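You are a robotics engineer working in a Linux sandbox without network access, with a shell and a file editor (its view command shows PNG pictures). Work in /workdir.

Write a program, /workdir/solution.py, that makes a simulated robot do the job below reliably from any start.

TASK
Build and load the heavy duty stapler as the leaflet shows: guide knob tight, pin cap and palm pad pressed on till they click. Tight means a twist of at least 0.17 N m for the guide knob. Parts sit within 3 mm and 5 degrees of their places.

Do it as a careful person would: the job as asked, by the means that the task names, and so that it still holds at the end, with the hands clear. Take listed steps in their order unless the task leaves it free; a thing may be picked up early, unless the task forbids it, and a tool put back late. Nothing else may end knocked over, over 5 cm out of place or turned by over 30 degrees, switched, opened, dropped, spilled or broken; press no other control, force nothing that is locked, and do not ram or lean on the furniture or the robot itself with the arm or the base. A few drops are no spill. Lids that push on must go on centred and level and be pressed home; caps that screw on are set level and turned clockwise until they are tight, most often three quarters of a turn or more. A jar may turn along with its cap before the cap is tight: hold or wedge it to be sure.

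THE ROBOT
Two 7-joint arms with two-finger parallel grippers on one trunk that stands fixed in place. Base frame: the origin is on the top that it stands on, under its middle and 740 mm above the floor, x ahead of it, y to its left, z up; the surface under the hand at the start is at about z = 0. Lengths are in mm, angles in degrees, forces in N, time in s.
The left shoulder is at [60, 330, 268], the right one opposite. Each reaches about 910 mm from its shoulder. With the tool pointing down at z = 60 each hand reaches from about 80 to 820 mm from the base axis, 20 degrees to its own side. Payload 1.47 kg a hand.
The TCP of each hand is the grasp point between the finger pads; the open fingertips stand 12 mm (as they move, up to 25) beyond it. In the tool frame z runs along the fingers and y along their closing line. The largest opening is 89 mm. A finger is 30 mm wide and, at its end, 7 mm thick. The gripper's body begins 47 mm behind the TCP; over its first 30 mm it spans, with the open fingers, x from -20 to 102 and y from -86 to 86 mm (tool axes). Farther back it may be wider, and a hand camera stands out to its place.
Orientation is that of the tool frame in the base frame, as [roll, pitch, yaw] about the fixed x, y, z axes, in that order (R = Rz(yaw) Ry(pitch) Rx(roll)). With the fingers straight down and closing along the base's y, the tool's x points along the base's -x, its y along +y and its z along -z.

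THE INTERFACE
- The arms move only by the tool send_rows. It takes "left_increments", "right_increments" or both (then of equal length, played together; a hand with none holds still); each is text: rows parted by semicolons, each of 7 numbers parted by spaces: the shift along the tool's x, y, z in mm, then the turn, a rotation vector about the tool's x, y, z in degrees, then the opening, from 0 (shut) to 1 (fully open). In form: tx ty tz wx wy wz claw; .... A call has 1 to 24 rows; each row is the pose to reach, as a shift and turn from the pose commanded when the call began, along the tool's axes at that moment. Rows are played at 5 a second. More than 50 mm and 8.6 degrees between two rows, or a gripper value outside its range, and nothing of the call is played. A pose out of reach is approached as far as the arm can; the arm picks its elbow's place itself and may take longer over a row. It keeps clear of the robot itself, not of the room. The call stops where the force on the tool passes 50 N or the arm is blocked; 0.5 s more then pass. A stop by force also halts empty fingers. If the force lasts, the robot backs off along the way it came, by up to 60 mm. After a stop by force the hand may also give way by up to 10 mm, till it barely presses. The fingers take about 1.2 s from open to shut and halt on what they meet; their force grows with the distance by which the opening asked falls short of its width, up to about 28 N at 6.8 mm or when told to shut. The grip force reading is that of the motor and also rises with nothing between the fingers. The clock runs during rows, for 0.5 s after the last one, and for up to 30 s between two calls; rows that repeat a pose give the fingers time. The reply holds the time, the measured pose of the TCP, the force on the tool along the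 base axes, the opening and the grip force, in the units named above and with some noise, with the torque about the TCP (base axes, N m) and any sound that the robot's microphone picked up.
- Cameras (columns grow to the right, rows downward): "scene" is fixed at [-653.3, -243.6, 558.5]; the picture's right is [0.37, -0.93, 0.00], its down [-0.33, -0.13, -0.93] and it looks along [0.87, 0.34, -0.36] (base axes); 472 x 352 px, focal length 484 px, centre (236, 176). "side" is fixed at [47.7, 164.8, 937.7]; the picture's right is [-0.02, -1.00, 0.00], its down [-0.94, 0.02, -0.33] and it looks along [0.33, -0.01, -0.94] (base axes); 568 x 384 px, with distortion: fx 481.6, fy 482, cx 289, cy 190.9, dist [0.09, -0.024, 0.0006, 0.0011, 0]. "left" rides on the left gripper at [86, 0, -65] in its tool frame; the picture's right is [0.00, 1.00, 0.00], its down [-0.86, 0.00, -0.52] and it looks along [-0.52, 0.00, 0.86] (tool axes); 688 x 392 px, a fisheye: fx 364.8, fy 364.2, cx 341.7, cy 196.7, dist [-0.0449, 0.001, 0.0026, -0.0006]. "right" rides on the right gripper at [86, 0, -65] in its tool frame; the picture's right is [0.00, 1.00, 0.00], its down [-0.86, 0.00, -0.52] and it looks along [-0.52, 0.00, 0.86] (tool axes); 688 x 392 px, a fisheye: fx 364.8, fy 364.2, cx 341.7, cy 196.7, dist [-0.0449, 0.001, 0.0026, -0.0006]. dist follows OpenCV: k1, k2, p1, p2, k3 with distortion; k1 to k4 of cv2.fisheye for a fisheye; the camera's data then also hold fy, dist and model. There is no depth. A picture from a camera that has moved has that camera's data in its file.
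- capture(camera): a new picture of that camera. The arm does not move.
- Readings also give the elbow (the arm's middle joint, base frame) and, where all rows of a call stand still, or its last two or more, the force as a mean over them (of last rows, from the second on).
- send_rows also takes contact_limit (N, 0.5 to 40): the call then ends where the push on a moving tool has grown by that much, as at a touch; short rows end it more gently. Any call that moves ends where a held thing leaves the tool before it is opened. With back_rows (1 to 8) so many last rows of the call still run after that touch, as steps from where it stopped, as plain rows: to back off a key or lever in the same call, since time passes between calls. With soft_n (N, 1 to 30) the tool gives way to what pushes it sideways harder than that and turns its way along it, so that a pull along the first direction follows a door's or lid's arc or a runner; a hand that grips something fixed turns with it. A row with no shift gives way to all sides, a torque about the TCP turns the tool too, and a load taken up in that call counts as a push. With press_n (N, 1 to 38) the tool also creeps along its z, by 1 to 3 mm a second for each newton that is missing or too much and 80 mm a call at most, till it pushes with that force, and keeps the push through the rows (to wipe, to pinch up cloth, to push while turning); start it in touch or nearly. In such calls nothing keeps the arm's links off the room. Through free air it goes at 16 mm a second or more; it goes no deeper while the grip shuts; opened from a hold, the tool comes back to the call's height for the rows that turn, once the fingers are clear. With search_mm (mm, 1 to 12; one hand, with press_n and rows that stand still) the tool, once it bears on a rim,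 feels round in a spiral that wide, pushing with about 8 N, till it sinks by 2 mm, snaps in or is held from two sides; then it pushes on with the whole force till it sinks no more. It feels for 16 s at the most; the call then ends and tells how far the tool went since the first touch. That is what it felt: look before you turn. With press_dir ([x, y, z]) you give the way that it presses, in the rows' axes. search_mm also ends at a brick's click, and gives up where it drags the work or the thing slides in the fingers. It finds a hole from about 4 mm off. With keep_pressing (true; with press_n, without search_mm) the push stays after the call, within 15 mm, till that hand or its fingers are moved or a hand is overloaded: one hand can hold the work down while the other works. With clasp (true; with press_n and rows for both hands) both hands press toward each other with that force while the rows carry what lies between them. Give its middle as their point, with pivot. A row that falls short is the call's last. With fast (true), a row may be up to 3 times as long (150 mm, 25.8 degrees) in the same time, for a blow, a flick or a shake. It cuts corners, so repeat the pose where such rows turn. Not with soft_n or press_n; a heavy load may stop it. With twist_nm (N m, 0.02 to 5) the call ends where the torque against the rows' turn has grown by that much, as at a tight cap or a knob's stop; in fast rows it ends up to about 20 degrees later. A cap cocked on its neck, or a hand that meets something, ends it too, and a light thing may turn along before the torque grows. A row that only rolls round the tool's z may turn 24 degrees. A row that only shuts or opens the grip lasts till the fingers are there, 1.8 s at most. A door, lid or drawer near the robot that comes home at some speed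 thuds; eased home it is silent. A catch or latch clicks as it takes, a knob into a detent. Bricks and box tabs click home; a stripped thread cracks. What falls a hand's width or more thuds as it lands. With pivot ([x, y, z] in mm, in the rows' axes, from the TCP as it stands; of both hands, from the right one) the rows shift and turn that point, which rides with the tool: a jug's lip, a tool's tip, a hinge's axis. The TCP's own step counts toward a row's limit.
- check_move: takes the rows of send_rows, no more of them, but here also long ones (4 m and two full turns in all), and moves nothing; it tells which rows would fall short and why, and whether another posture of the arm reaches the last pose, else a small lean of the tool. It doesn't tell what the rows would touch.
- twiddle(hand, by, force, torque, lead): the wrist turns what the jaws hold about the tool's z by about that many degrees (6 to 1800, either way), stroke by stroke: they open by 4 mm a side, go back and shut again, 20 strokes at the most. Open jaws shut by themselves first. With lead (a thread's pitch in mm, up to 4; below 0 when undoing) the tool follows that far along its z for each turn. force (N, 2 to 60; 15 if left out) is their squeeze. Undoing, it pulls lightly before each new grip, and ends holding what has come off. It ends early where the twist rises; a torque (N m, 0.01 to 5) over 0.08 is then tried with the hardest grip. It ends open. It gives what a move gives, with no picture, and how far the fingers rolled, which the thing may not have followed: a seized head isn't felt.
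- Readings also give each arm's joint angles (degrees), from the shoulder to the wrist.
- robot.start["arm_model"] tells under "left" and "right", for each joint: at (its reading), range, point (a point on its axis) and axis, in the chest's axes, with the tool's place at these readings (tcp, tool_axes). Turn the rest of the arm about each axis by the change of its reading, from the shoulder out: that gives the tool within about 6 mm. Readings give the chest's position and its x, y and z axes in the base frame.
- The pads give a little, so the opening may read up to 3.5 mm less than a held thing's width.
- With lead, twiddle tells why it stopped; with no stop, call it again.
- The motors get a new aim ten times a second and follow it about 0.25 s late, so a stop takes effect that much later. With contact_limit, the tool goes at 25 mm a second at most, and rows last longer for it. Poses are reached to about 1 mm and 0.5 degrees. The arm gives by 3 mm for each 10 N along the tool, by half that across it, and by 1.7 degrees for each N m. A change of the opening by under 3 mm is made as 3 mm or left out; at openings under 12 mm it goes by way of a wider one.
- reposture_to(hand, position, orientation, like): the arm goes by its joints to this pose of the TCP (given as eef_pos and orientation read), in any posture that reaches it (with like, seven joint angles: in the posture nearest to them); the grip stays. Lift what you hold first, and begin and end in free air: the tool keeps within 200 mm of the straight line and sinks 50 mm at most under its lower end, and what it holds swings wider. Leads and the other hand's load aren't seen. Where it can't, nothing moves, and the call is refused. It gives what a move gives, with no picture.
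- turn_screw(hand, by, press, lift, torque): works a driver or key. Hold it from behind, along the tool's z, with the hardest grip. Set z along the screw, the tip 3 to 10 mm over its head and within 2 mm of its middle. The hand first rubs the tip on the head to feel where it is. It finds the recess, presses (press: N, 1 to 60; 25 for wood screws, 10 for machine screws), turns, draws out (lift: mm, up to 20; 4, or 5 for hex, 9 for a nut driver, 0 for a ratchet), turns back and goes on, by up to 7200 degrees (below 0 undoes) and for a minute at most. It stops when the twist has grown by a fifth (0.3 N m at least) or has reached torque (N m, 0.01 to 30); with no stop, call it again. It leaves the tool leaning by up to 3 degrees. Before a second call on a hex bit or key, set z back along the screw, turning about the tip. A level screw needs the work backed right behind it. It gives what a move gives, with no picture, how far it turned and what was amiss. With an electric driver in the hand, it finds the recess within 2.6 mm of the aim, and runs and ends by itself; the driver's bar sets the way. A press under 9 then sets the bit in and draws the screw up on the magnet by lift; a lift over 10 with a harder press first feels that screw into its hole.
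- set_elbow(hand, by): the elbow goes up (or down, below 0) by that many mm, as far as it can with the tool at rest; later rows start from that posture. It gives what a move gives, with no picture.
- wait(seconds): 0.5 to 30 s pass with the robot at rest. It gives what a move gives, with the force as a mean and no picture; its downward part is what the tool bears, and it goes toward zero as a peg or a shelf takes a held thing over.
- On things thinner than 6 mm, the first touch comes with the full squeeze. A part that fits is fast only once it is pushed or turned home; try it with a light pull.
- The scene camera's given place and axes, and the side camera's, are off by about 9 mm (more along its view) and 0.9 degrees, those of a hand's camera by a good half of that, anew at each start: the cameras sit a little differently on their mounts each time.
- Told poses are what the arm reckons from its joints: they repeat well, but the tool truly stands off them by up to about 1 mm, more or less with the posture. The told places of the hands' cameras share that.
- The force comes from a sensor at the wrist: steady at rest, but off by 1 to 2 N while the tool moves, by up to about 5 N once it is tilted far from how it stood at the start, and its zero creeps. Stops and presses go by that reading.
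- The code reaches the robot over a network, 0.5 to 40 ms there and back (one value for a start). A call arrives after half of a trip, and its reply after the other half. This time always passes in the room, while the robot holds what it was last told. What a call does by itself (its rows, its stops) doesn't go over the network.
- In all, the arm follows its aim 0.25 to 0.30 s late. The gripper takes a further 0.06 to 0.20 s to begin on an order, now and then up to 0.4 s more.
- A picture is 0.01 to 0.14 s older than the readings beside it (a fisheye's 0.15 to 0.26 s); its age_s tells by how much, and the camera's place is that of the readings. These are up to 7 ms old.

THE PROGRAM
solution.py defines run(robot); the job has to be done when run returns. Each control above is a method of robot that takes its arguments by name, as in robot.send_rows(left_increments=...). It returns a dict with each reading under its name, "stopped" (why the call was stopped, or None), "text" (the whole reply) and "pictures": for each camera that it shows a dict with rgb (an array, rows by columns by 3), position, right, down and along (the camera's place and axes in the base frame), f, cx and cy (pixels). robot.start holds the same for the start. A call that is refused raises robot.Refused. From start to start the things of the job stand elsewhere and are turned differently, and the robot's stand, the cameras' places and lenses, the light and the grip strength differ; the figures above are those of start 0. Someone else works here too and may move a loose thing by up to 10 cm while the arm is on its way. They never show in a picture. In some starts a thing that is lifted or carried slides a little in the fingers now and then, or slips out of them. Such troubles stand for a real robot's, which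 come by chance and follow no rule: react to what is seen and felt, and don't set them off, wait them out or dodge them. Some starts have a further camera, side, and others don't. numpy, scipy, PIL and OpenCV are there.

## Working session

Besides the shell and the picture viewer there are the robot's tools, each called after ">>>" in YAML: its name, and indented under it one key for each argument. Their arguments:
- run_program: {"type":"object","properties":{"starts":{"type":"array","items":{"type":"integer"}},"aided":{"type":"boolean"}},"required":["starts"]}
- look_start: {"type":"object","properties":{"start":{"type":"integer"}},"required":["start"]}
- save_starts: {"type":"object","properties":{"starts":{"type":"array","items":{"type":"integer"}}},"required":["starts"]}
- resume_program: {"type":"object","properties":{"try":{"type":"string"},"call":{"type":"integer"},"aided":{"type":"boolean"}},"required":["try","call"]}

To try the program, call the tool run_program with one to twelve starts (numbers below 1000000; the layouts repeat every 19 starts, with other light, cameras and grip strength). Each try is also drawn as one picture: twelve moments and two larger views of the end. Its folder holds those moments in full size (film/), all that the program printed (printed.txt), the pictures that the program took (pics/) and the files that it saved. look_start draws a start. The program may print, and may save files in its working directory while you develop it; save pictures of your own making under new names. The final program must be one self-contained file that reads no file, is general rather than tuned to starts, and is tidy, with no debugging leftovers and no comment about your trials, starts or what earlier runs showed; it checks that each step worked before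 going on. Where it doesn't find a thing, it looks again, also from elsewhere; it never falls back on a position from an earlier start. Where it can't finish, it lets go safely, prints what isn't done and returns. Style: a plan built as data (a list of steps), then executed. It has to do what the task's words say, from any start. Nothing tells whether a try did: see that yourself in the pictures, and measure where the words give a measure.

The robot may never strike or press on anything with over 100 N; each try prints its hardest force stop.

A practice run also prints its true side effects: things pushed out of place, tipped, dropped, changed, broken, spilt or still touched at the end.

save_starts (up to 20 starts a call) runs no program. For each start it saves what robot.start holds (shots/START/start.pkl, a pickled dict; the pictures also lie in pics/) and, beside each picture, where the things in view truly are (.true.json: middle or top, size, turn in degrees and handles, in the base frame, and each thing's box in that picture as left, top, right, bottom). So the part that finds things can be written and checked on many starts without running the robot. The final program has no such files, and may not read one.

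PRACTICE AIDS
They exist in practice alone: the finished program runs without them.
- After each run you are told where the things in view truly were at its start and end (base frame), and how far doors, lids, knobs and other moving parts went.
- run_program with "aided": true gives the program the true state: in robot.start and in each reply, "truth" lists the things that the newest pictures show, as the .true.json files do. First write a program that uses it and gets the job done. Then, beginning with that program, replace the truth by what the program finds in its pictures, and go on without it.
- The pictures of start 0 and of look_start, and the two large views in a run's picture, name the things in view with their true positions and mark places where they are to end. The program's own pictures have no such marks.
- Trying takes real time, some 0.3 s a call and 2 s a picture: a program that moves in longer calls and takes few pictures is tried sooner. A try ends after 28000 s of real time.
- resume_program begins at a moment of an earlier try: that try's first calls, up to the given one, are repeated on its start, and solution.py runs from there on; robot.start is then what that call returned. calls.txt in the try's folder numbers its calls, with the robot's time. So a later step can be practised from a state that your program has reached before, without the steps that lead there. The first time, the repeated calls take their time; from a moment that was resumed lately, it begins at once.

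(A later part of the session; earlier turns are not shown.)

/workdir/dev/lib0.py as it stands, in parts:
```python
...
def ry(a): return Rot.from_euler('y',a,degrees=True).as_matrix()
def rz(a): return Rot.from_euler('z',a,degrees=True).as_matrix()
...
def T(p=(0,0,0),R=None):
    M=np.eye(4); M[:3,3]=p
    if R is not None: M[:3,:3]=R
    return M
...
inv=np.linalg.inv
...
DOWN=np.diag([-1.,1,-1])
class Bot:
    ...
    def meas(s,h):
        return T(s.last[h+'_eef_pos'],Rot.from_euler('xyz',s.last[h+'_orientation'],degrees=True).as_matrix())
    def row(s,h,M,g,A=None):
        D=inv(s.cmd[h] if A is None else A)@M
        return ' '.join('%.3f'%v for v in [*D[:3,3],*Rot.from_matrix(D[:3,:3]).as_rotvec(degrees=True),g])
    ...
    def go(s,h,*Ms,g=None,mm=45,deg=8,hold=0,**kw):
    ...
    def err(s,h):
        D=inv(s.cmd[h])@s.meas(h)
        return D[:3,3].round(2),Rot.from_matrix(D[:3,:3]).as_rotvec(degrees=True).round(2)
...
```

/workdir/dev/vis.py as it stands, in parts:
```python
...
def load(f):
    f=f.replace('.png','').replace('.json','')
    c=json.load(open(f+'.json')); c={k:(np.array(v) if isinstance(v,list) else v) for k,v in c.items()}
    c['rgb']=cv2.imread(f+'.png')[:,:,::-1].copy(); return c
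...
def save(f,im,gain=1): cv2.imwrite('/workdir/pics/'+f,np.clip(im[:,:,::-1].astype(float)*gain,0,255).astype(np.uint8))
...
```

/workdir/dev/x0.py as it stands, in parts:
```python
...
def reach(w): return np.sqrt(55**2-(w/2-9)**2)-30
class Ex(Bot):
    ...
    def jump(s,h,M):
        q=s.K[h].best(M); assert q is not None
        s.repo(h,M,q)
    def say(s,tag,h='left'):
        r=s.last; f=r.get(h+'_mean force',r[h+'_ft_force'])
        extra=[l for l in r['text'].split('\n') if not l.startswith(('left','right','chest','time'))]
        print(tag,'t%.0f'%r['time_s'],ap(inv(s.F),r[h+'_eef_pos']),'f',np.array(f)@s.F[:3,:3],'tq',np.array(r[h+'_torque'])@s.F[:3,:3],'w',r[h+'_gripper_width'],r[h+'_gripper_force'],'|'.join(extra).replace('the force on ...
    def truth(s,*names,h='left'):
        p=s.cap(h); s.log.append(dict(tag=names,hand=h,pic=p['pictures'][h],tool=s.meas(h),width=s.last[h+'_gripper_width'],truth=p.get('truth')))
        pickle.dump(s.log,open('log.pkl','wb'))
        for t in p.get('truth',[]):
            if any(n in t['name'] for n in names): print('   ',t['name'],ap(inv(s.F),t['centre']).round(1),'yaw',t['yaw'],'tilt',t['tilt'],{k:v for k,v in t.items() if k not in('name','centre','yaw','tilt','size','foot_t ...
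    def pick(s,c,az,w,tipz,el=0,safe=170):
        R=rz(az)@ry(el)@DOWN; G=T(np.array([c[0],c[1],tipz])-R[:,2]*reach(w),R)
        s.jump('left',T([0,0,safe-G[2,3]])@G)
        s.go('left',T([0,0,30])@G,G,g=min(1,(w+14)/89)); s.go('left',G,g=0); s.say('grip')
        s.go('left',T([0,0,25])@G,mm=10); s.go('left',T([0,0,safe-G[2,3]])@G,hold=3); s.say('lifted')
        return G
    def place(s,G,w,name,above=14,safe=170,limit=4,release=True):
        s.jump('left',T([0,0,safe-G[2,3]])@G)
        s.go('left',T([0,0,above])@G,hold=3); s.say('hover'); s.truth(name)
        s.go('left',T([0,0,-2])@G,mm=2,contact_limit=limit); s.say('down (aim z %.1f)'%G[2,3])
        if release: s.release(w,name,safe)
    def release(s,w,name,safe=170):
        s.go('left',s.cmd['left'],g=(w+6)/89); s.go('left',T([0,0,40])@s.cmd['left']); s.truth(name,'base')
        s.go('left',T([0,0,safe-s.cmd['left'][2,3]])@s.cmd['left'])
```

>>> resume_program:
  try: "014_start5"
  call: 158
  aided: true

```text
start 5: the program crashed; ended at 412 s after 10 calls; force stops 2, the hardest at 69 N; side effects: none; picture: runs/015_start5/film.png
truly, at the start (base frame, mm): stapler base middle [349.0, 133.0, 42.0], turned -140.0 degrees; anvil middle [457.0, 515.0, 5.0], turned -110.0 degrees; paper guide middle [557.0, 270.0, 23.0], turned -135.0 degrees; return spring middle [530.0, 318.0, 26.0], turned -67.0 degrees; staple magazine middle [243.0, 51.0, 30.0], turned -135.0 degrees; copper staple strip middle [503.0, 383.0, 18.0], turned 124.0 degrees; copper staple strip middle [482.0, 320.0, 18.0], turned -135.0 degrees; sprung pusher middle [445.0, 283.0, 19.0], turned -135.0 degrees; stapler lever middle [196.0, 9.0, 48.0], turned -135.0 degrees; hinge pin middle [383.0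, 333.0, 24.0], turned -45.0 degrees; guide knob middle [467.0, 180.0, 20.0], turned -135.0 degrees; pin cap middle [424.0, 222.0, 16.0], turned -135.0 degrees; palm pad middle [377.0, 243.0, 16.0], turned 109.0 degrees; stapler leaflet middle [507.0, -84.0, 133.0], turned -132.0 degrees; small parts board middle [460.0, 297.0, 13.0], turned -135.0 degrees; long parts board middle [223.0, 32.0, 13.0], turned -135.0 degrees
truly, at the end (base frame, mm): stapler base middle [350.0, 134.0, 42.0], turned -139.0 degrees; anvil middle [269.0, 227.0, 23.0], turned -139.0 degrees; paper guide middle [298.0, 193.0, 23.0], turned -140.0 degrees; return spring middle [317.0, 173.0, 36.0], turned -71.0 degrees; staple magazine middle [352.0, 134.0, 64.0], turned -139.0 degrees; copper staple strip middle [318.0, 175.0, 67.0], turned 41.0 degrees; copper staple strip middle [287.0, 208.0, 67.0], turned -139.0 degrees; sprung pusher middle [356.0, 130.0, 68.0], turned -140.0 degrees; stapler lever middle [352.0, 139.0, 89.0], turned -140.0 degrees; hinge pin middle [426.0, 44.0, 68.0], turned -41.0 degrees; guide knob middle [299.0, 193.0, 36.0], turned 91.0 degrees; pin cap middle [424.0, 222.0, 16.0], turned -135.0 degrees; palm pad middle [377.0, 243.0, 16.0], turned 109.0 degrees; small parts board middle [460.0, 297.0, 13.0], turned -135.0 degrees; long parts board middle [223.0, 32.0, 13.0], turned -135.0 degrees; stapler leaflet middle [507.0, -84.0, 133.0], turned -132.0 degrees
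    stapler base [ 0.  0. 42.] yaw -139.0 tilt 0 {}
    hinge pin [  1.5 117.8  68. ] yaw -50.0 tilt 90 {}
[43.8, -15.5, 2.4, 149.7, -57.7, 63.4, 126.7]
at t410 [-83.66 -15.78  95.3 ] f [ 0.68 -1.51  0.7 ] tq [ 0.14 -0.05 -0.15] w 35.6 0.1 stops so far: 1, the hardest at 69 N|stopped in row 2 (left hand): TOUCH
grip t411 [-82.41 -12.36  88.4 ] f [ 0.13 -0.77  0.2 ] tq [ 0.11 -0.01 -0.09] w 34.3 0.1 stops so far: 2, the hardest at 69 N|stopped in row 2 (left hand): the force on the tool passed its limit at 50 N (the readings are from after the stop); the commanded pose is now the measured one
    hinge pin [  1.5 117.8  68. ] yaw -41.0 tilt 91 {}
    pin cap [-113.6  -18.1   16. ] yaw -135.0 tilt 0 {}
Traceback (most recent call last):
  File "solution.py", line 135, in run
    b.jump('right',S(15,0,100)@Rr); print(b.last['right_joint angles']); b.go('right',S(15,0,100)@Rr,g=0); b.go('right',S(15,0,0)@Rr); b.go('right',S(-4,0,0)@Rr,mm=1,contact_limit=3); b.say('back','right')
    ~~~~~~^^^^^^^^^^^^^^^^^^^^^^^^
  File "solution.py", line 100, in jump
    q=s.K[h].best(M); assert q is not None
                             ^^^^^^^^^^^^^
AssertionError
```

```bash
cd /workdir && cat > dev/x7.py <<'EOF'
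def run(robot):
    b=Ex(robot); B=b.F=T([350,134,0],rz(-139.1)); S=lambda *v:T(B[:3,:3]@np.array(v,float))
    b.release(18,'hinge',safe=200)
    P=T([424,222,16],rz(-250)); R=rz(-250)@ry(50)@DOWN
    G=T(np.array([424,222,16])-R@np.array([-8,0,reach(20)-3]),R)
    b.jump('left',T([0,0,150])@G); print(b.last['left_joint angles'])
    b.go('left',T([0,0,30])@G,g=.4,mm=15); b.go('left',G,mm=4,contact_limit=4); b.say('at'); b.go('left',b.cmd['left'],g=0); b.say('grip'); G=b.cmd['left']
    b.go('left',T([0,0,150])@G); b.truth('cap','hinge')
    H=B@T([-31.7,118,68],ry(-90)); G=H@inv(P)@G
    Rr=B@T([37.5,118,68],ry(50)@DOWN)@T([-14.8,0,-23.3])
    b.jump('right',S(15,0,100)@Rr); print(b.last['right_joint angles']); b.go('right',S(15,0,100)@Rr,g=0); b.go('right',S(15,0,0)@Rr,mm=15); b.go('right',S(-4,0,0)@Rr,mm=1,contact_limit=3); b.say('back','right')
    b.jump('left',S(-20,0,80)@G); print(b.last['left_joint angles']); b.go('left',S(-20,0,0)@G,hold=3,mm=15); b.truth('cap','hinge','base')
    b.go('left',S(2,0,0)@G,mm=1,contact_limit=3); b.say('touch'); b.truth('cap','hinge','base'); b.truth('cap',h='right')
EOF
cat dev/lib0.py dev/x0.py dev/x7.py > solution.py
```

```text
(no output)
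```

>>> resume_program:
  try: "014_start5"
  call: 158
  aided: true

```text
start 5: the program ran to its end; ended at 440 s after 20 calls; force stops 0; side effects: hd pin is still touched; hd pin cap is still touched; picture: runs/016_start5/film.png
truly, at the start (base frame, mm): stapler base middle [349.0, 133.0, 42.0], turned -140.0 degrees; anvil middle [457.0, 515.0, 5.0], turned -110.0 degrees; paper guide middle [557.0, 270.0, 23.0], turned -135.0 degrees; return spring middle [530.0, 318.0, 26.0], turned -67.0 degrees; staple magazine middle [243.0, 51.0, 30.0], turned -135.0 degrees; copper staple strip middle [503.0, 383.0, 18.0], turned 124.0 degrees; copper staple strip middle [482.0, 320.0, 18.0], turned -135.0 degrees; sprung pusher middle [445.0, 283.0, 19.0], turned -135.0 degrees; stapler lever middle [196.0, 9.0, 48.0], turned -135.0 degrees; hinge pin middle [383.0, 333.0, 24.0], turned -45.0 degrees; guide knob middle [467.0, 180.0, 20.0], turned -135.0 degrees; pin cap middle [424.0, 222.0, 16.0], turned -135.0 degrees; palm pad middle [377.0, 243.0, 16.0], turned 109.0 degrees; stapler leaflet middle [507.0, -84.0, 133.0], turned -132.0 degrees; small parts board middle [460.0, 297.0, 13.0], turned -135.0 degrees; long parts board middle [223.0, 32.0, 13.0], turned -135.0 degrees
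truly, at the end (base frame, mm): stapler base middle [350.0, 134.0, 42.0], turned -139.0 degrees; anvil middle [269.0, 227.0, 23.0], turned -139.0 degrees; paper guide middle [298.0, 193.0, 23.0], turned -140.0 degrees; return spring middle [317.0, 173.0, 36.0], turned -70.0 degrees; staple magazine middle [351.0, 134.0, 64.0], turned -139.0 degrees; copper staple strip middle [316.0, 174.0, 67.0], turned 41.0 degrees; copper staple strip middle [286.0, 208.0, 67.0], turned -139.0 degrees; sprung pusher middle [355.0, 129.0, 67.0], turned -139.0 degrees; stapler lever middle [350.0, 136.0, 89.0], turned -139.0 degrees; hinge pin middle [426.0, 43.0, 68.0], turned -52.0 degrees; guide knob middle [299.0, 193.0, 36.0], turned 91.0 degrees; pin cap middle [453.0, 66.0, 68.0], turned -49.0 degrees; palm pad middle [377.0, 243.0, 16.0], turned 109.0 degrees; stapler leaflet middle [507.0, -84.0, 133.0], turned -132.0 degrees; long parts board middle [223.0, 32.0, 13.0], turned -135.0 degrees; small parts board middle [460.0, 297.0, 13.0], turned -135.0 degrees
    stapler base [ 0.  0. 42.] yaw -139.0 tilt 0 {}
    hinge pin [  1.5 117.8  68. ] yaw -50.0 tilt 90 {}
[-7.3, -20.3, -0.6, 154.9, 65.4, 55.3, -122.7]
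at t415 [-117.55  -28.49   36.1 ] f [-0.34 -0.24  1.  ] tq [-0.09  0.01 -0.02] w 35.6 0.1 
grip t416 [-117.4   -28.62   36.2 ] f [-0.06 -0.28  1.67] tq [-0.13 -0.01 -0.04] w 19.5 28.2 
    hinge pin [  1.5 117.8  68. ] yaw -50.0 tilt 90 {}
    pin cap [-112.8  -18.7  166. ] yaw -135.0 tilt 0 {}
[60.7, -6.5, -3.9, 165.4, 25.4, -30.4, -12.1]
back t429 [ 64.71 117.92  71.6 ] f [ 0.   0.  -0.9] tq [-0.08  0.12  0.02] w 0.0 22.7 stopped in row 18 (right hand): TOUCH
[15.0, 23.8, -0.7, 100.9, 32.7, 82.5, 43.0]
    stapler base [ 0.  0. 42.] yaw -139.0 tilt 0 {}
    hinge pin [  1.5 117.8  68. ] yaw -49.0 tilt 90 {}
    pin cap [-51.  118.3  68. ] yaw -49.0 tilt 90 {}
touch t440 [-53.28 118.26  79.5 ] f [-0.89  0.5   0.2 ] tq [-0.07  0.06 -0.04] w 19.5 27.5 stopped in row 22 (left hand): TOUCH
    stapler base [ 0.  0. 42.] yaw -139.0 tilt 0 {}
    hinge pin [  2.1 118.5  68. ] yaw -52.0 tilt 90 {}
    pin cap [-33.3 118.8  68. ] yaw -49.0 tilt 90 {}
    pin cap [-33.3 118.8  68. ] yaw -49.0 tilt 90 {}
```

```bash
cd /workdir && tail -1 runs/016_start5/calls.txt; cat > dev/x8.py <<'EOF'
def run(robot):
    b=Ex(robot); B=b.F=T([350,134,0],rz(-139.1)); S=lambda *v:T(B[:3,:3]@np.array(v,float))
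    for k in range(14):
        L=S(.5,0,0)@b.cmd['left']; R=S(-.5,0,0)@b.cmd['right']
        b.last=robot.send_rows(left_increments=';'.join([b.row('left',L,0)]*3),right_increments=';'.join([b.row('right',R,0)]*3)); b.cmd['left']=L; b.cmd['right']=R
        b.say('L R%.1f'%(np.array(b.last['right_mean force'])@B[:3,0]))
        if 'click' in b.last['text'] or np.linalg.norm(b.last['left_mean force'])>38: break
    print({k:v for k,v in b.last.items() if not k.startswith(('left','right','text','truth','chest'))})
    b.truth('cap','hinge','base')
    b.go('left',b.cmd['left'],g=.35); b.go('right',S(15,0,5)@b.cmd['right']); b.go('left',S(-25,0,10)@b.cmd['left']); b.truth('cap','hinge')
    b.go('right',S(0,0,120)@b.cmd['right']); b.jump('right',T([200,-200,420],rz(0)@DOWN)); b.go('left',S(0,0,120)@b.cmd['left'])
    P=T([377,243,16],rz(-135)); G=b.pick(P[:3,3],-135,38,10,safe=220)
    b.place(B@T([0,-119,121])@inv(P)@G,38,'palm',above=16,safe=220,release=False); b.truth('palm','lever')
    for k in range(14):
        b.go('left',S(0,0,-1)@b.cmd['left'],hold=2); b.say('pad')
        if 'click' in b.last['text'] or np.linalg.norm(b.last['left_mean force'])>38: break
    b.truth('palm','lever','maga')
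    b.release(38,'palm',safe=250)
EOF
cat dev/lib0.py dev/x0.py dev/x8.py > solution.py
```

```text
178 440.3 s capture
```

>>> resume_program:
  try: "016_start5"
  call: 176
  aided: true

```text
start 5: the program ran to its end; ended at 499 s after 51 calls; force stops 0; side effects: none; picture: runs/017_start5/film.png
truly, at the start (base frame, mm): stapler base middle [349.0, 133.0, 42.0], turned -140.0 degrees; anvil middle [457.0, 515.0, 5.0], turned -110.0 degrees; paper guide middle [557.0, 270.0, 23.0], turned -135.0 degrees; return spring middle [530.0, 318.0, 26.0], turned -67.0 degrees; staple magazine middle [243.0, 51.0, 30.0], turned -135.0 degrees; copper staple strip middle [503.0, 383.0, 18.0], turned 124.0 degrees; copper staple strip middle [482.0, 320.0, 18.0], turned -135.0 degrees; sprung pusher middle [445.0, 283.0, 19.0], turned -135.0 degrees; stapler lever middle [196.0, 9.0, 48.0], turned -135.0 degrees; hinge pin middle [383.0, 333.0, 24.0], turned -45.0 degrees; guide knob middle [467.0, 180.0, 20.0], turned -135.0 degrees; pin cap middle [424.0, 222.0, 16.0], turned -135.0 degrees; palm pad middle [377.0, 243.0, 16.0], turned 109.0 degrees; stapler leaflet middle [507.0, -84.0, 133.0], turned -132.0 degrees; small parts board middle [460.0, 297.0, 13.0], turned -135.0 degrees; long parts board middle [223.0, 32.0, 13.0], turned -135.0 degrees
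truly, at the end (base frame, mm): stapler base middle [350.0, 134.0, 42.0], turned -139.0 degrees; anvil middle [269.0, 227.0, 23.0], turned -139.0 degrees; paper guide middle [298.0, 193.0, 23.0], turned -140.0 degrees; return spring middle [317.0, 173.0, 36.0], turned -70.0 degrees; staple magazine middle [351.0, 134.0, 64.0], turned -139.0 degrees; copper staple strip middle [316.0, 174.0, 67.0], turned 41.0 degrees; copper staple strip middle [286.0, 208.0, 67.0], turned -139.0 degrees; sprung pusher middle [355.0, 129.0, 67.0], turned -139.0 degrees; stapler lever middle [350.0, 136.0, 89.0], turned -139.0 degrees; hinge pin middle [426.0, 43.0, 68.0], turned -49.0 degrees; guide knob middle [299.0, 193.0, 36.0], turned 91.0 degrees; pin cap middle [453.0, 67.0, 67.0], turned -49.0 degrees; palm pad middle [273.0, 224.0, 123.0], turned 105.0 degrees; long parts board middle [223.0, 32.0, 13.0], turned -135.0 degrees; small parts board middle [460.0, 297.0, 13.0], turned -135.0 degrees; stapler leaflet middle [507.0, -84.0, 133.0], turned -132.0 degrees
5 27.5 
{'stopped': None, 'time_s': 456.2, 'pictures': {}}
    stapler base [ 0.  0. 42.] yaw -139.0 tilt 0 {}
    hinge pin [  1.5 117.8  68. ] yaw -57.0 tilt 89 {}
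    pin cap [-34.  118.1  69. ] yaw -48.0 tilt 89 {}
    hinge pin [  1.5 117.8  68. ] yaw -49.0 tilt 90 {}
    pin cap [-34.  118.1  67. ] yaw -49.0 tilt 90 {}
grip t470 [-91.53 -65.19  33.7 ] f [-0.46  0.14  0.95] tq [-0.01 -0.06  0.01] w 37.2 27.3 
lifted t473 [-91.91 -64.86 220.2 ] f [ 0.11 -0.21  0.41] tq [ 0.05 -0.03  0.01] w 37.2 27.2 
hover t476 [   0.13 -118.52  155.9 ] f [-0.23  0.27  0.16] tq [ 0.   -0.03  0.01] w 37.2 26.9 
    palm pad [   0.7 -118.3  140. ] yaw 105.0 tilt 0 {}
down (aim z 139.1) t479 [  -0.16 -118.4   141.5 ] f [-0.22  0.06  0.1 ] tq [ 0.   -0.01  0.01] w 37.2 27.4 stopped in row 9 (left hand): TOUCH
    stapler lever [-1.3 -1.5 89. ] yaw -139.0 tilt 0 {}
    palm pad [  -0.1 -117.7  126. ] yaw 105.0 tilt 0 {}
pad t480 [  -0.25 -118.19  140.5 ] f [-0.25 -0.18 -0.2 ] tq [ 0.06 -0.02  0.01] w 37.2 26.9 
pad t481 [  -0.03 -118.25  139.2 ] f [-0.13 -0.13  0.17] tq [ 0.04 -0.    0.01] w 37.2 26.7 
pad t483 [  -0.25 -118.19  138.7 ] f [-0.28  0.2   0.69] tq [-0.04 -0.03  0.02] w 37.2 27.2 
pad t484 [  -0.48 -118.92  138.2 ] f [0.09 0.66 2.08] tq [0.01 0.   0.01] w 37.2 27.2 
pad t485 [  -0.55 -118.85  137.8 ] f [ 0.33 -1.38  5.34] tq [ 0.04 -0.03 -0.01] w 37.2 27.2 
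pad t486 [  -0.64 -118.65  137.7 ] f [ 0.58 -2.69  7.74] tq [ 0.05 -0.05 -0.02] w 37.2 27.4 
pad t487 [  -0.65 -118.51  137.7 ] f [ 0.54 -2.29  7.85] tq [ 0.05 -0.05 -0.01] w 37.2 27.2 
pad t488 [  -0.3  -118.41  137.7 ] f [-0.69 -4.37 10.24] tq [ 0.09 -0.03  0.02] w 37.2 27.1 
pad t490 [  -0.71 -118.72  137.4 ] f [ 0.97 -6.54 13.38] tq [ 0.09 -0.06  0.02] w 37.2 27.2 
pad t491 [  -0.5  -118.64  137.4 ] f [-0.15 -7.5  15.36] tq [ 0.08 -0.08  0.03] w 37.2 27.7 
pad t492 [  -0.78 -118.66  137.3 ] f [ 1.94 -9.06 18.28] tq [ 0.04 -0.13  0.01] w 37.2 27.1 
pad t493 [  -0.64 -118.65  137.3 ] f [  0.46 -10.15  20.26] tq [ 0.02 -0.1   0.01] w 37.2 26.9 
pad t494 [  -0.64 -118.65  137.3 ] f [  0.44 -11.57  22.68] tq [ 0.03 -0.13  0.02] w 37.2 27.4 
pad t495 [  -0.71 -118.72  137.2 ] f [  0.76 -13.03  25.14] tq [ 0.02 -0.13  0.01] w 37.2 27.3 
    staple magazine [-0.8  0.7 64. ] yaw -139.0 tilt 0 {}
    stapler lever [-1.3 -1.5 89. ] yaw -139.0 tilt 1 {}
    palm pad [  -0.7 -118.4  121. ] yaw 105.0 tilt 0 {}
    stapler base [ 0.  0. 42.] yaw -139.0 tilt 0 {}
    palm pad [  -0.7 -118.4  123. ] yaw 105.0 tilt 0 {}
```

```bash
cd /workdir && head -15 runs/017_start5/printed.txt | cut -c1-200; sed -n '186,230p' runs/017_start5/calls.txt | tr '\n' ';'
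```

```text
L R-0.1 t441 [-53.5  118.31  79.7 ] f [-0.6   0.53  0.31] tq [-0.08  0.07 -0.04] w 19.5 28.0 
L R1.7 t443 [-53.48 118.03  79.8 ] f [-2.22  0.28  0.34] tq [-0.06  0.12 -0.03] w 19.5 27.8 
L R1.9 t444 [-53.48 118.03  79.8 ] f [-2.35  0.29  0.31] tq [-0.04  0.13 -0.02] w 19.5 27.7 
L R3.6 t445 [-53.94 117.5   80.3 ] f [-4.    0.51  0.16] tq [-0.07  0.14 -0.05] w 19.5 28.2 
L R4.2 t446 [-53.96 117.78  79.9 ] f [-5.12  0.07  0.48] tq [-0.05  0.1  -0.04] w 19.5 27.4 
L R4.2 t447 [-53.96 117.78  79.9 ] f [-5.2   0.15  0.43] tq [-0.07  0.07 -0.04] w 19.5 27.9 
L R6.2 t448 [-54.03 117.85  80.6 ] f [-6.67  0.65  0.47] tq [-0.1   0.13 -0.08] w 19.5 27.8 
L R6.1 t449 [-54.03 117.85  80.6 ] f [-6.75  0.65  0.46] tq [-0.09  0.12 -0.08] w 19.5 28.1 
L R8.2 t450 [-54.3  117.69  80.6 ] f [-7.98  0.56  0.62] tq [-0.08  0.12 -0.07] w 19.5 28.1 
L R8.3 t452 [-54.3  117.69  80.6 ] f [-8.    0.58  0.56] tq [-0.11  0.11 -0.09] w 19.5 27.9 
L R8.7 t453 [-54.14 117.42  80.7 ] f [-8.81  0.69  0.66] tq [-0.1   0.16 -0.07] w 19.5 27.5 
L R10.9 t454 [-54.16 117.7   80.8 ] f [-10.15   0.38   0.49] tq [-0.12  0.17 -0.11] w 19.5 27.9 
L R10.9 t455 [-54.03 117.85  80.7 ] f [-10.28   0.35   0.36] tq [-0.12  0.17 -0.11] w 19.5 28.0 
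L R13.0 t456 [-54.03 117.85  80.7 ] f [-10.29   0.35   0.37] tq [-0.11  0.16 -0.11] w 19.5 27.5 
{'stopped': None, 'time_s': 456.2, 'pictures': {}}
186 451.6 s send_rows;187 452.8 s send_rows;188 453.9 s send_rows;189 455.1 s send_rows;190 456.2 s send_rows;191 456.2 s capture;192 457.4 s send_rows;193 458.1 s send_rows;194 458.9 s send_rows;195 458.9 s capture;196 460.0 s send_rows;197 463.3 s reposture_to;198 464.4 s send_rows;199 466.1 s reposture_to;200 467.7 s send_rows;201 469.6 s send_rows;202 470.7 s send_rows;203 472.6 s send_rows;204 474.6 s reposture_to;205 476.1 s send_rows;206 476.2 s capture;207 478.6 s send_rows;208 478.6 s capture;209 479.7 s send_rows;210 480.9 s send_rows;211 482.8 s send_rows;212 483.9 s send_rows;213 485.0 s send_rows;214 486.2 s send_rows;215 487.3 s send_rows;216 488.5 s send_rows;217 489.6 s send_rows;218 490.7 s send_rows;219 491.9 s send_rows;220 493.0 s send_rows;221 494.1 s send_rows;222 495.3 s send_rows;223 495.3 s capture;224 497.2 s send_rows;225 498.1 s send_rows;226 498.1 s capture;227 499.1 s send_rows;
```

```bash
cd /workdir && cat > dev/x9.py <<'EOF'
def run(robot):
    b=Ex(robot); B=b.F=T([350,134,0],rz(-139.1)); S=lambda *v:T(B[:3,:3]@np.array(v,float))
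    for f in (8,14,20,26,32,38):
        b.go('left',b.cmd['left'],hold=6,press_n=f); b.say('pad %d'%f); b.cmd['left']=b.meas('left')
        if 'click' in b.last['text']: print(b.last['text'][-600:]); print(b.last.keys()); break
    b.truth('palm','lever','maga')
    b.release(38,'palm',safe=250)
EOF
cat dev/lib0.py dev/x0.py dev/x9.py > solution.py
```

```text
(no output)
```

>>> resume_program:
  try: "017_start5"
  call: 207
  aided: true

```text
start 5: the program ran to its end; ended at 495 s after 11 calls; force stops 0; side effects: none; picture: runs/018_start5/film.png
truly, at the start (base frame, mm): stapler base middle [349.0, 133.0, 42.0], turned -140.0 degrees; anvil middle [457.0, 515.0, 5.0], turned -110.0 degrees; paper guide middle [557.0, 270.0, 23.0], turned -135.0 degrees; return spring middle [530.0, 318.0, 26.0], turned -67.0 degrees; staple magazine middle [243.0, 51.0, 30.0], turned -135.0 degrees; copper staple strip middle [503.0, 383.0, 18.0], turned 124.0 degrees; copper staple strip middle [482.0, 320.0, 18.0], turned -135.0 degrees; sprung pusher middle [445.0, 283.0, 19.0], turned -135.0 degrees; stapler lever middle [196.0, 9.0, 48.0], turned -135.0 degrees; hinge pin middle [383.0, 333.0, 24.0], turned -45.0 degrees; guide knob middle [467.0, 180.0, 20.0], turned -135.0 degrees; pin cap middle [424.0, 222.0, 16.0], turned -135.0 degrees; palm pad middle [377.0, 243.0, 16.0], turned 109.0 degrees; stapler leaflet middle [507.0, -84.0, 133.0], turned -132.0 degrees; small parts board middle [460.0, 297.0, 13.0], turned -135.0 degrees; long parts board middle [223.0, 32.0, 13.0], turned -135.0 degrees
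truly, at the end (base frame, mm): stapler base middle [350.0, 134.0, 42.0], turned -139.0 degrees; anvil middle [269.0, 227.0, 23.0], turned -139.0 degrees; paper guide middle [298.0, 193.0, 23.0], turned -140.0 degrees; return spring middle [317.0, 173.0, 36.0], turned -70.0 degrees; staple magazine middle [351.0, 134.0, 64.0], turned -139.0 degrees; copper staple strip middle [317.0, 174.0, 67.0], turned 41.0 degrees; copper staple strip middle [287.0, 208.0, 67.0], turned -139.0 degrees; sprung pusher middle [356.0, 129.0, 67.0], turned -139.0 degrees; stapler lever middle [350.0, 136.0, 89.0], turned -139.0 degrees; hinge pin middle [426.0, 43.0, 68.0], turned -49.0 degrees; guide knob middle [299.0, 193.0, 36.0], turned 91.0 degrees; pin cap middle [453.0, 66.0, 67.0], turned -49.0 degrees; palm pad middle [273.0, 224.0, 123.0], turned 104.0 degrees; long parts board middle [223.0, 32.0, 13.0], turned -135.0 degrees; small parts board middle [460.0, 297.0, 13.0], turned -135.0 degrees; stapler leaflet middle [507.0, -84.0, 133.0], turned -132.0 degrees
pad 8 t481 [   0.18 -118.16  138.1 ] f [-0.26 -4.22  7.75] tq [ 0.06 -0.07 -0.01] w 37.2 26.9 
pad 14 t483 [   0.04 -118.32  137.9 ] f [ 0.57 -7.64 13.4 ] tq [ 0.05 -0.03 -0.03] w 37.2 26.9 
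pad 20 t485 [  -0.58 -118.43  137.8 ] f [  2.07 -11.54  19.82] tq [ 0.06 -0.13 -0.08] w 37.2 26.8 
pad 26 t487 [  -0.44 -118.42  137.6 ] f [  1.44 -14.83  25.73] tq [ 0.04 -0.18 -0.09] w 37.2 27.3 
pad 32 t489 [  -0.57 -118.57  137.4 ] f [  1.92 -18.32  31.57] tq [ 0.04 -0.21 -0.07] w 37.2 26.6 
pad 38 t491 [  -1.06 -118.68  137.3 ] f [  2.9 -22.   37.7] tq [ 0.03 -0.28 -0.08] w 37.2 27.3 
    staple magazine [-0.8  0.7 64. ] yaw -139.0 tilt 0 {}
    stapler lever [-1.3 -1.5 89. ] yaw -139.0 tilt 1 {}
    palm pad [  -0.7 -118.4  124. ] yaw 104.0 tilt 1 {}
    stapler base [ 0.  0. 42.] yaw -139.0 tilt 0 {}
    palm pad [  -0.7 -118.4  123. ] yaw 104.0 tilt 0 {}
```

```bash
cd /workdir && cat > dev/x9.py <<'EOF'
def run(robot):
    b=Ex(robot); B=b.F=T([350,134,0],rz(-139.1)); S=lambda *v:T(B[:3,:3]@np.array(v,float))
    k0=set(b.last.keys())
    b.go('left',S(-.7,0,-22)@b.cmd['left'],mm=1,contact_limit=3); b.say('touch'); print(set(b.last.keys())-k0)
    for f in (8,14,20,26,32,38):
        b.go('left',b.cmd['left'],hold=8,press_n=f,soft_n=2); b.say('pad %d'%f); b.cmd['left']=b.meas('left')
        if 'click' in b.last['text']: print(b.last['text'][-300:]); print(set(b.last.keys())-k0); break
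    b.truth('palm','lever','maga')
    b.go('left',S(0,0,3)@b.cmd['left'],hold=3); b.say('pull'); b.truth('palm','lever')
    b.go('left',S(0,0,-3)@b.cmd['left'])
    b.release(38,'palm',safe=250)
EOF
cat dev/lib0.py dev/x0.py dev/x9.py > solution.py
```

```text
(no output)
```

>>> resume_program:
  try: "017_start5"
  call: 205
  aided: true

```text
start 5: the program ran to its end; ended at 500 s after 15 calls; force stops 0; side effects: none; picture: runs/019_start5/film.png
truly, at the start (base frame, mm): stapler base middle [349.0, 133.0, 42.0], turned -140.0 degrees; anvil middle [457.0, 515.0, 5.0], turned -110.0 degrees; paper guide middle [557.0, 270.0, 23.0], turned -135.0 degrees; return spring middle [530.0, 318.0, 26.0], turned -67.0 degrees; staple magazine middle [243.0, 51.0, 30.0], turned -135.0 degrees; copper staple strip middle [503.0, 383.0, 18.0], turned 124.0 degrees; copper staple strip middle [482.0, 320.0, 18.0], turned -135.0 degrees; sprung pusher middle [445.0, 283.0, 19.0], turned -135.0 degrees; stapler lever middle [196.0, 9.0, 48.0], turned -135.0 degrees; hinge pin middle [383.0, 333.0, 24.0], turned -45.0 degrees; guide knob middle [467.0, 180.0, 20.0], turned -135.0 degrees; pin cap middle [424.0, 222.0, 16.0], turned -135.0 degrees; palm pad middle [377.0, 243.0, 16.0], turned 109.0 degrees; stapler leaflet middle [507.0, -84.0, 133.0], turned -132.0 degrees; small parts board middle [460.0, 297.0, 13.0], turned -135.0 degrees; long parts board middle [223.0, 32.0, 13.0], turned -135.0 degrees
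truly, at the end (base frame, mm): stapler base middle [346.0, 139.0, 42.0], turned -139.0 degrees; anvil middle [264.0, 232.0, 23.0], turned -139.0 degrees; paper guide middle [293.0, 198.0, 23.0], turned -140.0 degrees; return spring middle [312.0, 178.0, 36.0], turned -70.0 degrees; staple magazine middle [346.0, 139.0, 64.0], turned -139.0 degrees; copper staple strip middle [312.0, 179.0, 67.0], turned 41.0 degrees; copper staple strip middle [282.0, 213.0, 67.0], turned -139.0 degrees; sprung pusher middle [351.0, 135.0, 67.0], turned -139.0 degrees; stapler lever middle [344.0, 141.0, 89.0], turned -138.0 degrees; hinge pin middle [421.0, 48.0, 68.0], turned -49.0 degrees; guide knob middle [294.0, 198.0, 36.0], turned 91.0 degrees; pin cap middle [448.0, 72.0, 67.0], turned -48.0 degrees; palm pad middle [266.0, 228.0, 121.0], turned 105.0 degrees; long parts board middle [223.0, 32.0, 13.0], turned -135.0 degrees; small parts board middle [460.0, 297.0, 13.0], turned -135.0 degrees; stapler leaflet middle [507.0, -84.0, 133.0], turned -132.0 degrees
touch t480 [  -0.09 -118.47  144.1 ] f [-0.54 -0.32  0.3 ] tq [ 0.06 -0.05  0.01] w 37.2 27.4 stopped in row 15 (left hand): TOUCH
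{'stopped in row 15 (left hand)'}
pad 8 t482 [  -0.14 -118.68  140.1 ] f [-0.13 -2.24  6.4 ] tq [ 0.02 -0.01  0.02] w 37.2 27.3 
pad 14 t484 [  -1.12 -118.9   139.5 ] f [ 1.22 -1.85 13.36] tq [ 0.02 -0.02  0.02] w 37.2 27.2 
pad 20 t487 [  -1.02 -119.24  138.6 ] f [ 0.65 -2.09 19.  ] tq [-0.01 -0.1  -0.02] w 37.2 27.5 heard: snap
pad 26 t489 [  -0.67 -119.29  138.5 ] f [ 0.73 -2.13 25.12] tq [-0.16  0.   -0.02] w 37.2 27.6 
pad 32 t491 [  -0.86 -119.51  137.8 ] f [ 0.85 -2.22 30.77] tq [ 0.12  0.04 -0.01] w 37.2 27.7 
pad 38 t494 [  -0.94 -119.45  137.3 ] f [ 0.3  -1.77 36.86] tq [ 0.01 -0.02  0.05] w 37.2 27.4 
    staple magazine [-0.8  0.7 64. ] yaw -139.0 tilt 0 {}
    stapler lever [-1.3 -1.5 89. ] yaw -139.0 tilt 1 {}
    palm pad [  -1.4 -119.2  120. ] yaw 104.0 tilt 1 {}
pull t495 [  -1.14 -119.54  137.4 ] f [ 0.25  2.08 33.39] tq [ 0.07 -0.06  0.04] w 37.2 27.6 
    stapler lever [-1.3 -1.5 89. ] yaw -139.0 tilt 1 {}
    palm pad [  -1.4 -119.2  120. ] yaw 104.0 tilt 1 {}
    stapler base [ 0.2 -2.8 42. ] yaw -139.0 tilt 0 {}
    palm pad [   1.5 -120.4  132. ] yaw 105.0 tilt 2 {}
```

```bash
cd /workdir
cat > dev/x8.py <<'EOF'
def run(robot):
    b=Ex(robot); B=b.F=T([350,134,0],rz(-139.1)); S=lambda *v:T(B[:3,:3]@np.array(v,float)); ax=B[:3,0]
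    b.last=robot.wait(seconds=1); f0=np.array(b.last['left_mean force']); g0=np.array(b.last['right_mean force']); L0=b.cmd['left']; R0=b.cmd['right']; pr=b.meas('right')[:3,3]
    def both(L,R,n=3):
        b.last=robot.send_rows(left_increments=';'.join([b.row('left',L,0)]*n),right_increments=';'.join([b.row('right',R,0)]*n)); b.cmd['left']=L; b.cmd['right']=R
    for k in range(30):
        f=np.array(b.last['left_mean force'])-f0; g=np.array(b.last['right_mean force'])-g0
        both(T(1.3*ax+.5*(f-ax*(f@ax)))@b.cmd['left'],T(-1*ax+pr-b.meas('right')[:3,3])@b.cmd['right'])
        b.say('R%s %s'%((np.array(b.last['right_mean force'])@B[:3,:3]).round(0),Rot.from_matrix(b.meas('left')[:3,:3]@L0[:3,:3].T).as_rotvec(degrees=True).round(1)))
        if 'heard' in b.last or np.linalg.norm(b.last['left_mean force'])>38: break
    print(b.last.get('heard'))
    b.truth('cap','hinge','base')
    both(L0,R0); b.say('back'); b.truth('cap','hinge','base')
    b.go('left',b.cmd['left'],g=.35); b.go('right',S(15,0,5)@b.cmd['right']); b.go('left',S(-25,0,10)@b.cmd['left']); b.truth('cap','hinge')
    b.go('right',S(0,0,120)@b.cmd['right']); b.jump('right',T([200,-200,420],rz(0)@DOWN)); b.go('left',S(0,0,120)@b.cmd['left'])
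    G=B@T([0,-78,200],DOWN); b.jump('left',G); rng=np.random.default_rng(0); o=[]
    for k in range(90):
        d=rng.normal(size=3); d*=[.3,.6,1,2,5,20][k//15]/np.linalg.norm(d)
        b.go('left',T(d)@b.cmd['left'],hold=1); o.append([*d,*(b.meas('left')[:3,3]-b.cmd['left'][:3,3]),*b.err('left')[1],*b.last['left_joint angles']])
    np.save('o.npy',o)
EOF
cat dev/lib0.py dev/x0.py dev/x8.py > solution.py
```

```text
(no output)
```

>>> resume_program:
  try: "016_start5"
  call: 176
  aided: true

```text
start 5: the program ran to its end; ended at 567 s after 128 calls; force stops 0; side effects: none; picture: runs/020_start5/film.png
truly, at the start (base frame, mm): stapler base middle [349.0, 133.0, 42.0], turned -140.0 degrees; anvil middle [457.0, 515.0, 5.0], turned -110.0 degrees; paper guide middle [557.0, 270.0, 23.0], turned -135.0 degrees; return spring middle [530.0, 318.0, 26.0], turned -67.0 degrees; staple magazine middle [243.0, 51.0, 30.0], turned -135.0 degrees; copper staple strip middle [503.0, 383.0, 18.0], turned 124.0 degrees; copper staple strip middle [482.0, 320.0, 18.0], turned -135.0 degrees; sprung pusher middle [445.0, 283.0, 19.0], turned -135.0 degrees; stapler lever middle [196.0, 9.0, 48.0], turned -135.0 degrees; hinge pin middle [383.0, 333.0, 24.0], turned -45.0 degrees; guide knob middle [467.0, 180.0, 20.0], turned -135.0 degrees; pin cap middle [424.0, 222.0, 16.0], turned -135.0 degrees; palm pad middle [377.0, 243.0, 16.0], turned 109.0 degrees; stapler leaflet middle [507.0, -84.0, 133.0], turned -132.0 degrees; small parts board middle [460.0, 297.0, 13.0], turned -135.0 degrees; long parts board middle [223.0, 32.0, 13.0], turned -135.0 degrees
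truly, at the end (base frame, mm): stapler base middle [350.0, 134.0, 42.0], turned -139.0 degrees; anvil middle [269.0, 227.0, 23.0], turned -139.0 degrees; paper guide middle [298.0, 193.0, 23.0], turned -141.0 degrees; return spring middle [316.0, 173.0, 36.0], turned -71.0 degrees; staple magazine middle [351.0, 133.0, 64.0], turned -139.0 degrees; copper staple strip middle [316.0, 174.0, 67.0], turned 41.0 degrees; copper staple strip middle [286.0, 208.0, 67.0], turned -139.0 degrees; sprung pusher middle [355.0, 129.0, 67.0], turned -139.0 degrees; stapler lever middle [349.0, 136.0, 89.0], turned -139.0 degrees; hinge pin middle [426.0, 43.0, 68.0], turned -49.0 degrees; guide knob middle [299.0, 192.0, 36.0], turned 91.0 degrees; pin cap middle [453.0, 67.0, 67.0], turned -49.0 degrees; palm pad middle [377.0, 243.0, 16.0], turned 109.0 degrees; long parts board middle [223.0, 32.0, 13.0], turned -135.0 degrees; small parts board middle [460.0, 297.0, 13.0], turned -135.0 degrees; stapler leaflet middle [507.0, -84.0, 133.0], turned -132.0 degrees
 tq [-0.09  0.17 -0.08] w 19.5 27.5 
R[16. -1.  1.] [ 0.6 -1.1  1. ] t454 [-52.84 117.08  81.1 ] f [-17.96   0.47  -0.1 ] tq [-0.06  0.19 -0.03] w 19.5 28.2 
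R[18. -0.  2.] [ 0.6 -1.1  0.9] t455 [-52.82 117.72  81.1 ] f [-19.41   0.21   1.46] tq [-0.1   0.18 -0.09] w 19.5 27.2 
R[18. -0.  2.] [ 0.6 -1.2  1. ] t457 [-52.8  117.44  81.3 ] f [-21.05   2.52  -1.32] tq [-0.04  0.25 -0.04] w 19.5 27.9 
R[20. -0.  3.] [ 0.6 -1.2  1. ] t458 [-52.82 117.72  81.2 ] f [-22.09  -1.38   1.38] tq [-0.09  0.21 -0.12] w 19.5 27.7 
R[20. -0.  2.] [ 0.7 -1.5  1.3] t459 [-52.81 117.58  81.3 ] f [-24.76   2.38  -2.2 ] tq [-0.04  0.29 -0.06] w 19.5 28.2 
R[23. -0.  5.] [ 0.7 -1.4  1.2] t460 [-52.74 117.66  81.3 ] f [-25.62  -0.85   2.17] tq [-0.09  0.17 -0.11] w 19.5 28.7 
R[23. -0.  5.] [ 0.8 -1.5  1.3] t461 [-52.81 117.58  81.3 ] f [-27.     0.45  -0.23] tq [-0.08  0.26 -0.11] w 19.5 27.9 
R[23. -0.  5.] [ 0.8 -1.7  1.5] t462 [-52.73 117.52  81.4 ] f [-29.16   1.55  -1.08] tq [-0.07  0.3  -0.09] w 19.5 27.6 
R[23. -0.  5.] [ 0.8 -1.7  1.4] t463 [-52.73 117.52  81.4 ] f [-30.43  -0.87   1.31] tq [-0.08  0.26 -0.16] w 19.5 27.5 
R[24. -0.  6.] [ 0.9 -1.9  1.6] t464 [-52.66 117.45  81.6 ] f [-31.66   2.84  -1.75] tq [-0.1   0.36 -0.12] w 19.5 27.8 
R[25. -0.  6.] [ 1.  -1.8  1.5] t466 [-52.66 117.45  81.5 ] f [-32.81   0.51   0.47] tq [-0.12  0.32 -0.18] w 19.5 27.4 
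R[25. -1.  6.] [ 1.  -1.8  1.5] t467 [-52.59 117.53  81.6 ] f [-34.02  -1.34   1.04] tq [-0.12  0.35 -0.26] w 19.5 27.8 
R[26. -0.  6.] [ 1.  -2.   1.6] t468 [-52.08 117.35  82.2 ] f [-35.3    1.09   0.25] tq [-0.16  0.43 -0.21] w 19.5 28.2 
R[26. -2.  5.] [ 1.1 -2.1  1.6] t469 [-51.94 117.36  82.3 ] f [-36.98  -0.95   1.74] tq [-0.16  0.39 -0.29] w 19.5 27.9 
R[28. -1.  7.] [ 1.1 -2.2  1.8] t470 [-51.   117.07  83.  ] f [-37.     1.41  -0.01] tq [-0.14  0.51 -0.22] w 19.5 27.9 
R[30.  0.  8.] [ 1.2 -2.3  1.7] t471 [-50.93 117.15  83.  ] f [-39.05  -0.09   0.66] tq [-0.11  0.5  -0.29] w 19.5 27.9 
None
    stapler base [ 0.7  0.8 43. ] yaw -139.0 tilt 1 {}
    hinge pin [  2.9 117.9  69. ] yaw -64.0 tilt 87 {}
    pin cap [-32.6 118.2  70. ] yaw -48.0 tilt 88 {}
back t472 [-52.96 117.71  79.5 ] f [-1.67  0.94  0.53] tq [-0.08  0.04 -0.04] w 19.5 27.9 
    stapler base [ 0.  0. 42.] yaw -139.0 tilt 0 {}
    hinge pin [  2.1 118.5  68. ] yaw -49.0 tilt 90 {}
    pin cap [-34.  118.1  68. ] yaw -50.0 tilt 90 {}
    hinge pin [  2.1 118.5  68. ] yaw -49.0 tilt 90 {}
    pin cap [-34.  118.1  67. ] yaw -49.0 tilt 90 {}
```

```bash
cd /workdir && head -11 runs/020_start5/printed.txt | cut -c1-150; python3 -c "
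import numpy as np
np.set_printoptions(suppress=True,precision=2,linewidth=170)
o=np.load('runs/020_start5/o.npy')
for k in range(6):
    s=o[15*k:15*k+15]; print(np.linalg.norm(s[0,:3]).round(1),'mean',s[:,3:9].mean(0),'sd',s[:,3:9].std(0))
print(o[:12,[0,1,2,3,4,5,9,10,11,12,13,14,15]])
"
cat > dev/x8.py <<'EOF'
def run(robot):
    b=Ex(robot); B=b.F=T([350,134,0],rz(-139.1)); S=lambda *v:T(B[:3,:3]@np.array(v,float)); ax=B[:3,0]
    b.last=robot.wait(seconds=1); f0=np.array(b.last['left_mean force']); g0=np.array(b.last['right_mean force']); L0=b.cmd['left']; R0=b.cmd['right']; pr=b.meas('right')[:3,3]; ML=b.meas('left')
    def both(L,R,n=3):
        b.last=robot.send_rows(left_increments=';'.join([b.row('left',L,0)]*n),right_increments=';'.join([b.row('right',R,0)]*n)); b.cmd['left']=L; b.cmd['right']=R
    lat=lambda v:v-ax*(v@ax)
    for k in range(30):
        g=np.array(b.last['right_mean force'])-g0; M=b.meas('left'); C=b.cmd['left']
        L=T(C[:3,3]+1.6*ax+1.5*lat(ML[:3,3]-M[:3,3]),ML[:3,:3]@M[:3,:3].T@C[:3,:3])
        both(L,T(-1.5*ax+.25*lat(g))@b.cmd['right'])
        b.say('R%s %s'%((np.array(b.last['right_mean force'])@B[:3,:3]).round(0),Rot.from_matrix(b.meas('left')[:3,:3]@L0[:3,:3].T).as_rotvec(degrees=True).round(1)))
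        if 'heard' in b.last or np.linalg.norm(b.last['left_mean force'])>38: break
    print(b.last.get('heard'))
    b.truth('cap','hinge','base')
    both(L0,R0); b.say('back'); b.truth('cap','hinge','base')
    b.go('left',b.cmd['left'],g=.35); b.go('right',S(15,0,5)@b.cmd['right']); b.go('left',S(-25,0,10)@b.cmd['left']); b.truth('cap','hinge')
EOF
cat dev/lib0.py dev/x0.py dev/x8.py > solution.py
```

```text
R[ 2. -1. -1.] [ 0.1 -0.1 -0. ] t443 [-53.48 118.03  79.8 ] f [-2.35  0.67  0.29] tq [-0.11  0.08 -0.07] w 19.5 27.8 
R[ 4. -0. -1.] [ 0.2 -0.2  0.1] t444 [-53.49 118.17  80.3 ] f [-5.06  0.54  0.33] tq [-0.11  0.13 -0.09] w 19.5 28.1 
R[ 5. -0. -0.] [ 0.1 -0.3  0.2] t445 [-53.27 118.12  80.  ] f [-6.09  0.44  0.49] tq [-0.12  0.13 -0.09] w 19.5 28.0 
R[7. 0. 0.] [ 0.3 -0.4  0.3] t446 [-53.18 117.91  80.6 ] f [-7.61  0.68  0.29] tq [-0.08  0.12 -0.05] w 19.5 28.6 
R[ 8. -0. -0.] [ 0.3 -0.4  0.4] t448 [-53.01 117.5   80.7 ] f [-8.45  0.33  0.2 ] tq [-0.05  0.17 -0.04] w 19.5 28.1 
R[10. -0.  0.] [ 0.4 -0.6  0.4] t449 [-52.95 117.57  80.9 ] f [-10.23   0.26  -0.09] tq [-0.09  0.14 -0.08] w 19.5 27.8 
R[10. -0.  0.] [ 0.4 -0.7  0.5] t450 [-52.88 117.65  81.  ] f [-12.28   0.23  -0.52] tq [-0.1   0.18 -0.1 ] w 19.5 28.0 
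R[12. -0.  1.] [ 0.4 -0.8  0.6] t451 [-52.88 117.65  80.9 ] f [-13.57   0.07   0.83] tq [-0.08  0.15 -0.08] w 19.5 27.9 
R[14. -1.  2.] [ 0.5 -0.9  0.7] t452 [-52.86 117.37  81.1 ] f [-14.8    0.62  -1.22] tq [-0.07  0.19 -0.07] w 19.5 28.2 
R[16. -1.  1.] [ 0.5 -0.9  0.7] t453 [-52.85 117.22  81.2 ] f [-15.78   0.34   0.23] tq [-0.09  0.17 -0.08] w 19.5 27.5 
R[16. -1.  1.] [ 0.6 -1.1  1. ] t454 [-52.84 117.08  81.1 ] f [-17.96   0.47  -0.1 ] tq [-0.06  0.19 -0.03] w 19.5 28.2 
0.3 mean [ 0.25  0.4  -0.58 -0.1  -0.2  -0.2 ] sd [0.2  0.29 0.39 0.   0.   0.  ]
0.6 mean [ 0.24  0.06  0.03 -0.1  -0.2  -0.2 ] sd [0.38 0.28 0.25 0.   0.   0.  ]
1.0 mean [ 0.21 -0.13  0.11 -0.09 -0.2  -0.2 ] sd [0.31 0.32 0.37 0.02 0.   0.  ]
2.0 mean [ 0.18 -0.27  0.35 -0.09 -0.2  -0.2 ] sd [0.3  0.26 0.22 0.02 0.   0.  ]
5.0 mean [ 0.25 -0.28  0.38 -0.09 -0.19 -0.2 ] sd [0.19 0.19 0.21 0.03 0.02 0.  ]
20.0 mean [ 0.24 -0.22  0.27 -0.05 -0.13 -0.15] sd [0.31 0.23 0.31 0.05 0.04 0.05]
[[  0.06  -0.06   0.29   0.11   0.1   -0.89  29.   -38.6    0.6  155.1    0.6   63.5   70.3 ]
 [  0.05  -0.25   0.17   0.07   0.45  -1.05  29.   -38.6    0.6  155.1    0.6   63.5   70.3 ]
 [  0.22   0.16  -0.12  -0.16   0.29  -0.93  29.   -38.6    0.6  155.1    0.6   63.5   70.3 ]
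 [ -0.27  -0.13   0.01   0.11   0.42  -0.94  29.   -38.6    0.6  155.1    0.6   63.5   70.3 ]
 [ -0.26  -0.02  -0.14   0.38   0.44  -0.8   29.   -38.6    0.6  155.1    0.6   63.5   70.3 ]
 [ -0.23  -0.17  -0.1    0.6    0.61  -0.7   29.   -38.6    0.6  155.1    0.6   63.5   70.3 ]
 [  0.11   0.28  -0.03   0.49   0.34  -0.67  29.   -38.6    0.6  155.1    0.6   63.5   70.3 ]
 [  0.26  -0.13   0.07   0.23   0.46  -0.74  29.   -38.6    0.6  155.1    0.6   63.5   70.3 ]
 [  0.23   0.02  -0.19  -0.     0.44  -0.55  29.   -38.6    0.6  155.1    0.6   63.5   70.3 ]
 [ -0.26  -0.13   0.06   0.26   0.57  -0.61  29.   -38.6    0.6  155.1    0.6   63.5   70.3 ]
 [ -0.29  -0.06  -0.05   0.55   0.63  -0.56  29.   -38.6    0.6  155.1    0.6   63.5   70.3 ]
 [  0.24   0.09   0.16   0.31   0.54  -0.72  29.   -38.6    0.6  155.1    0.6   63.5   70.3 ]]
```

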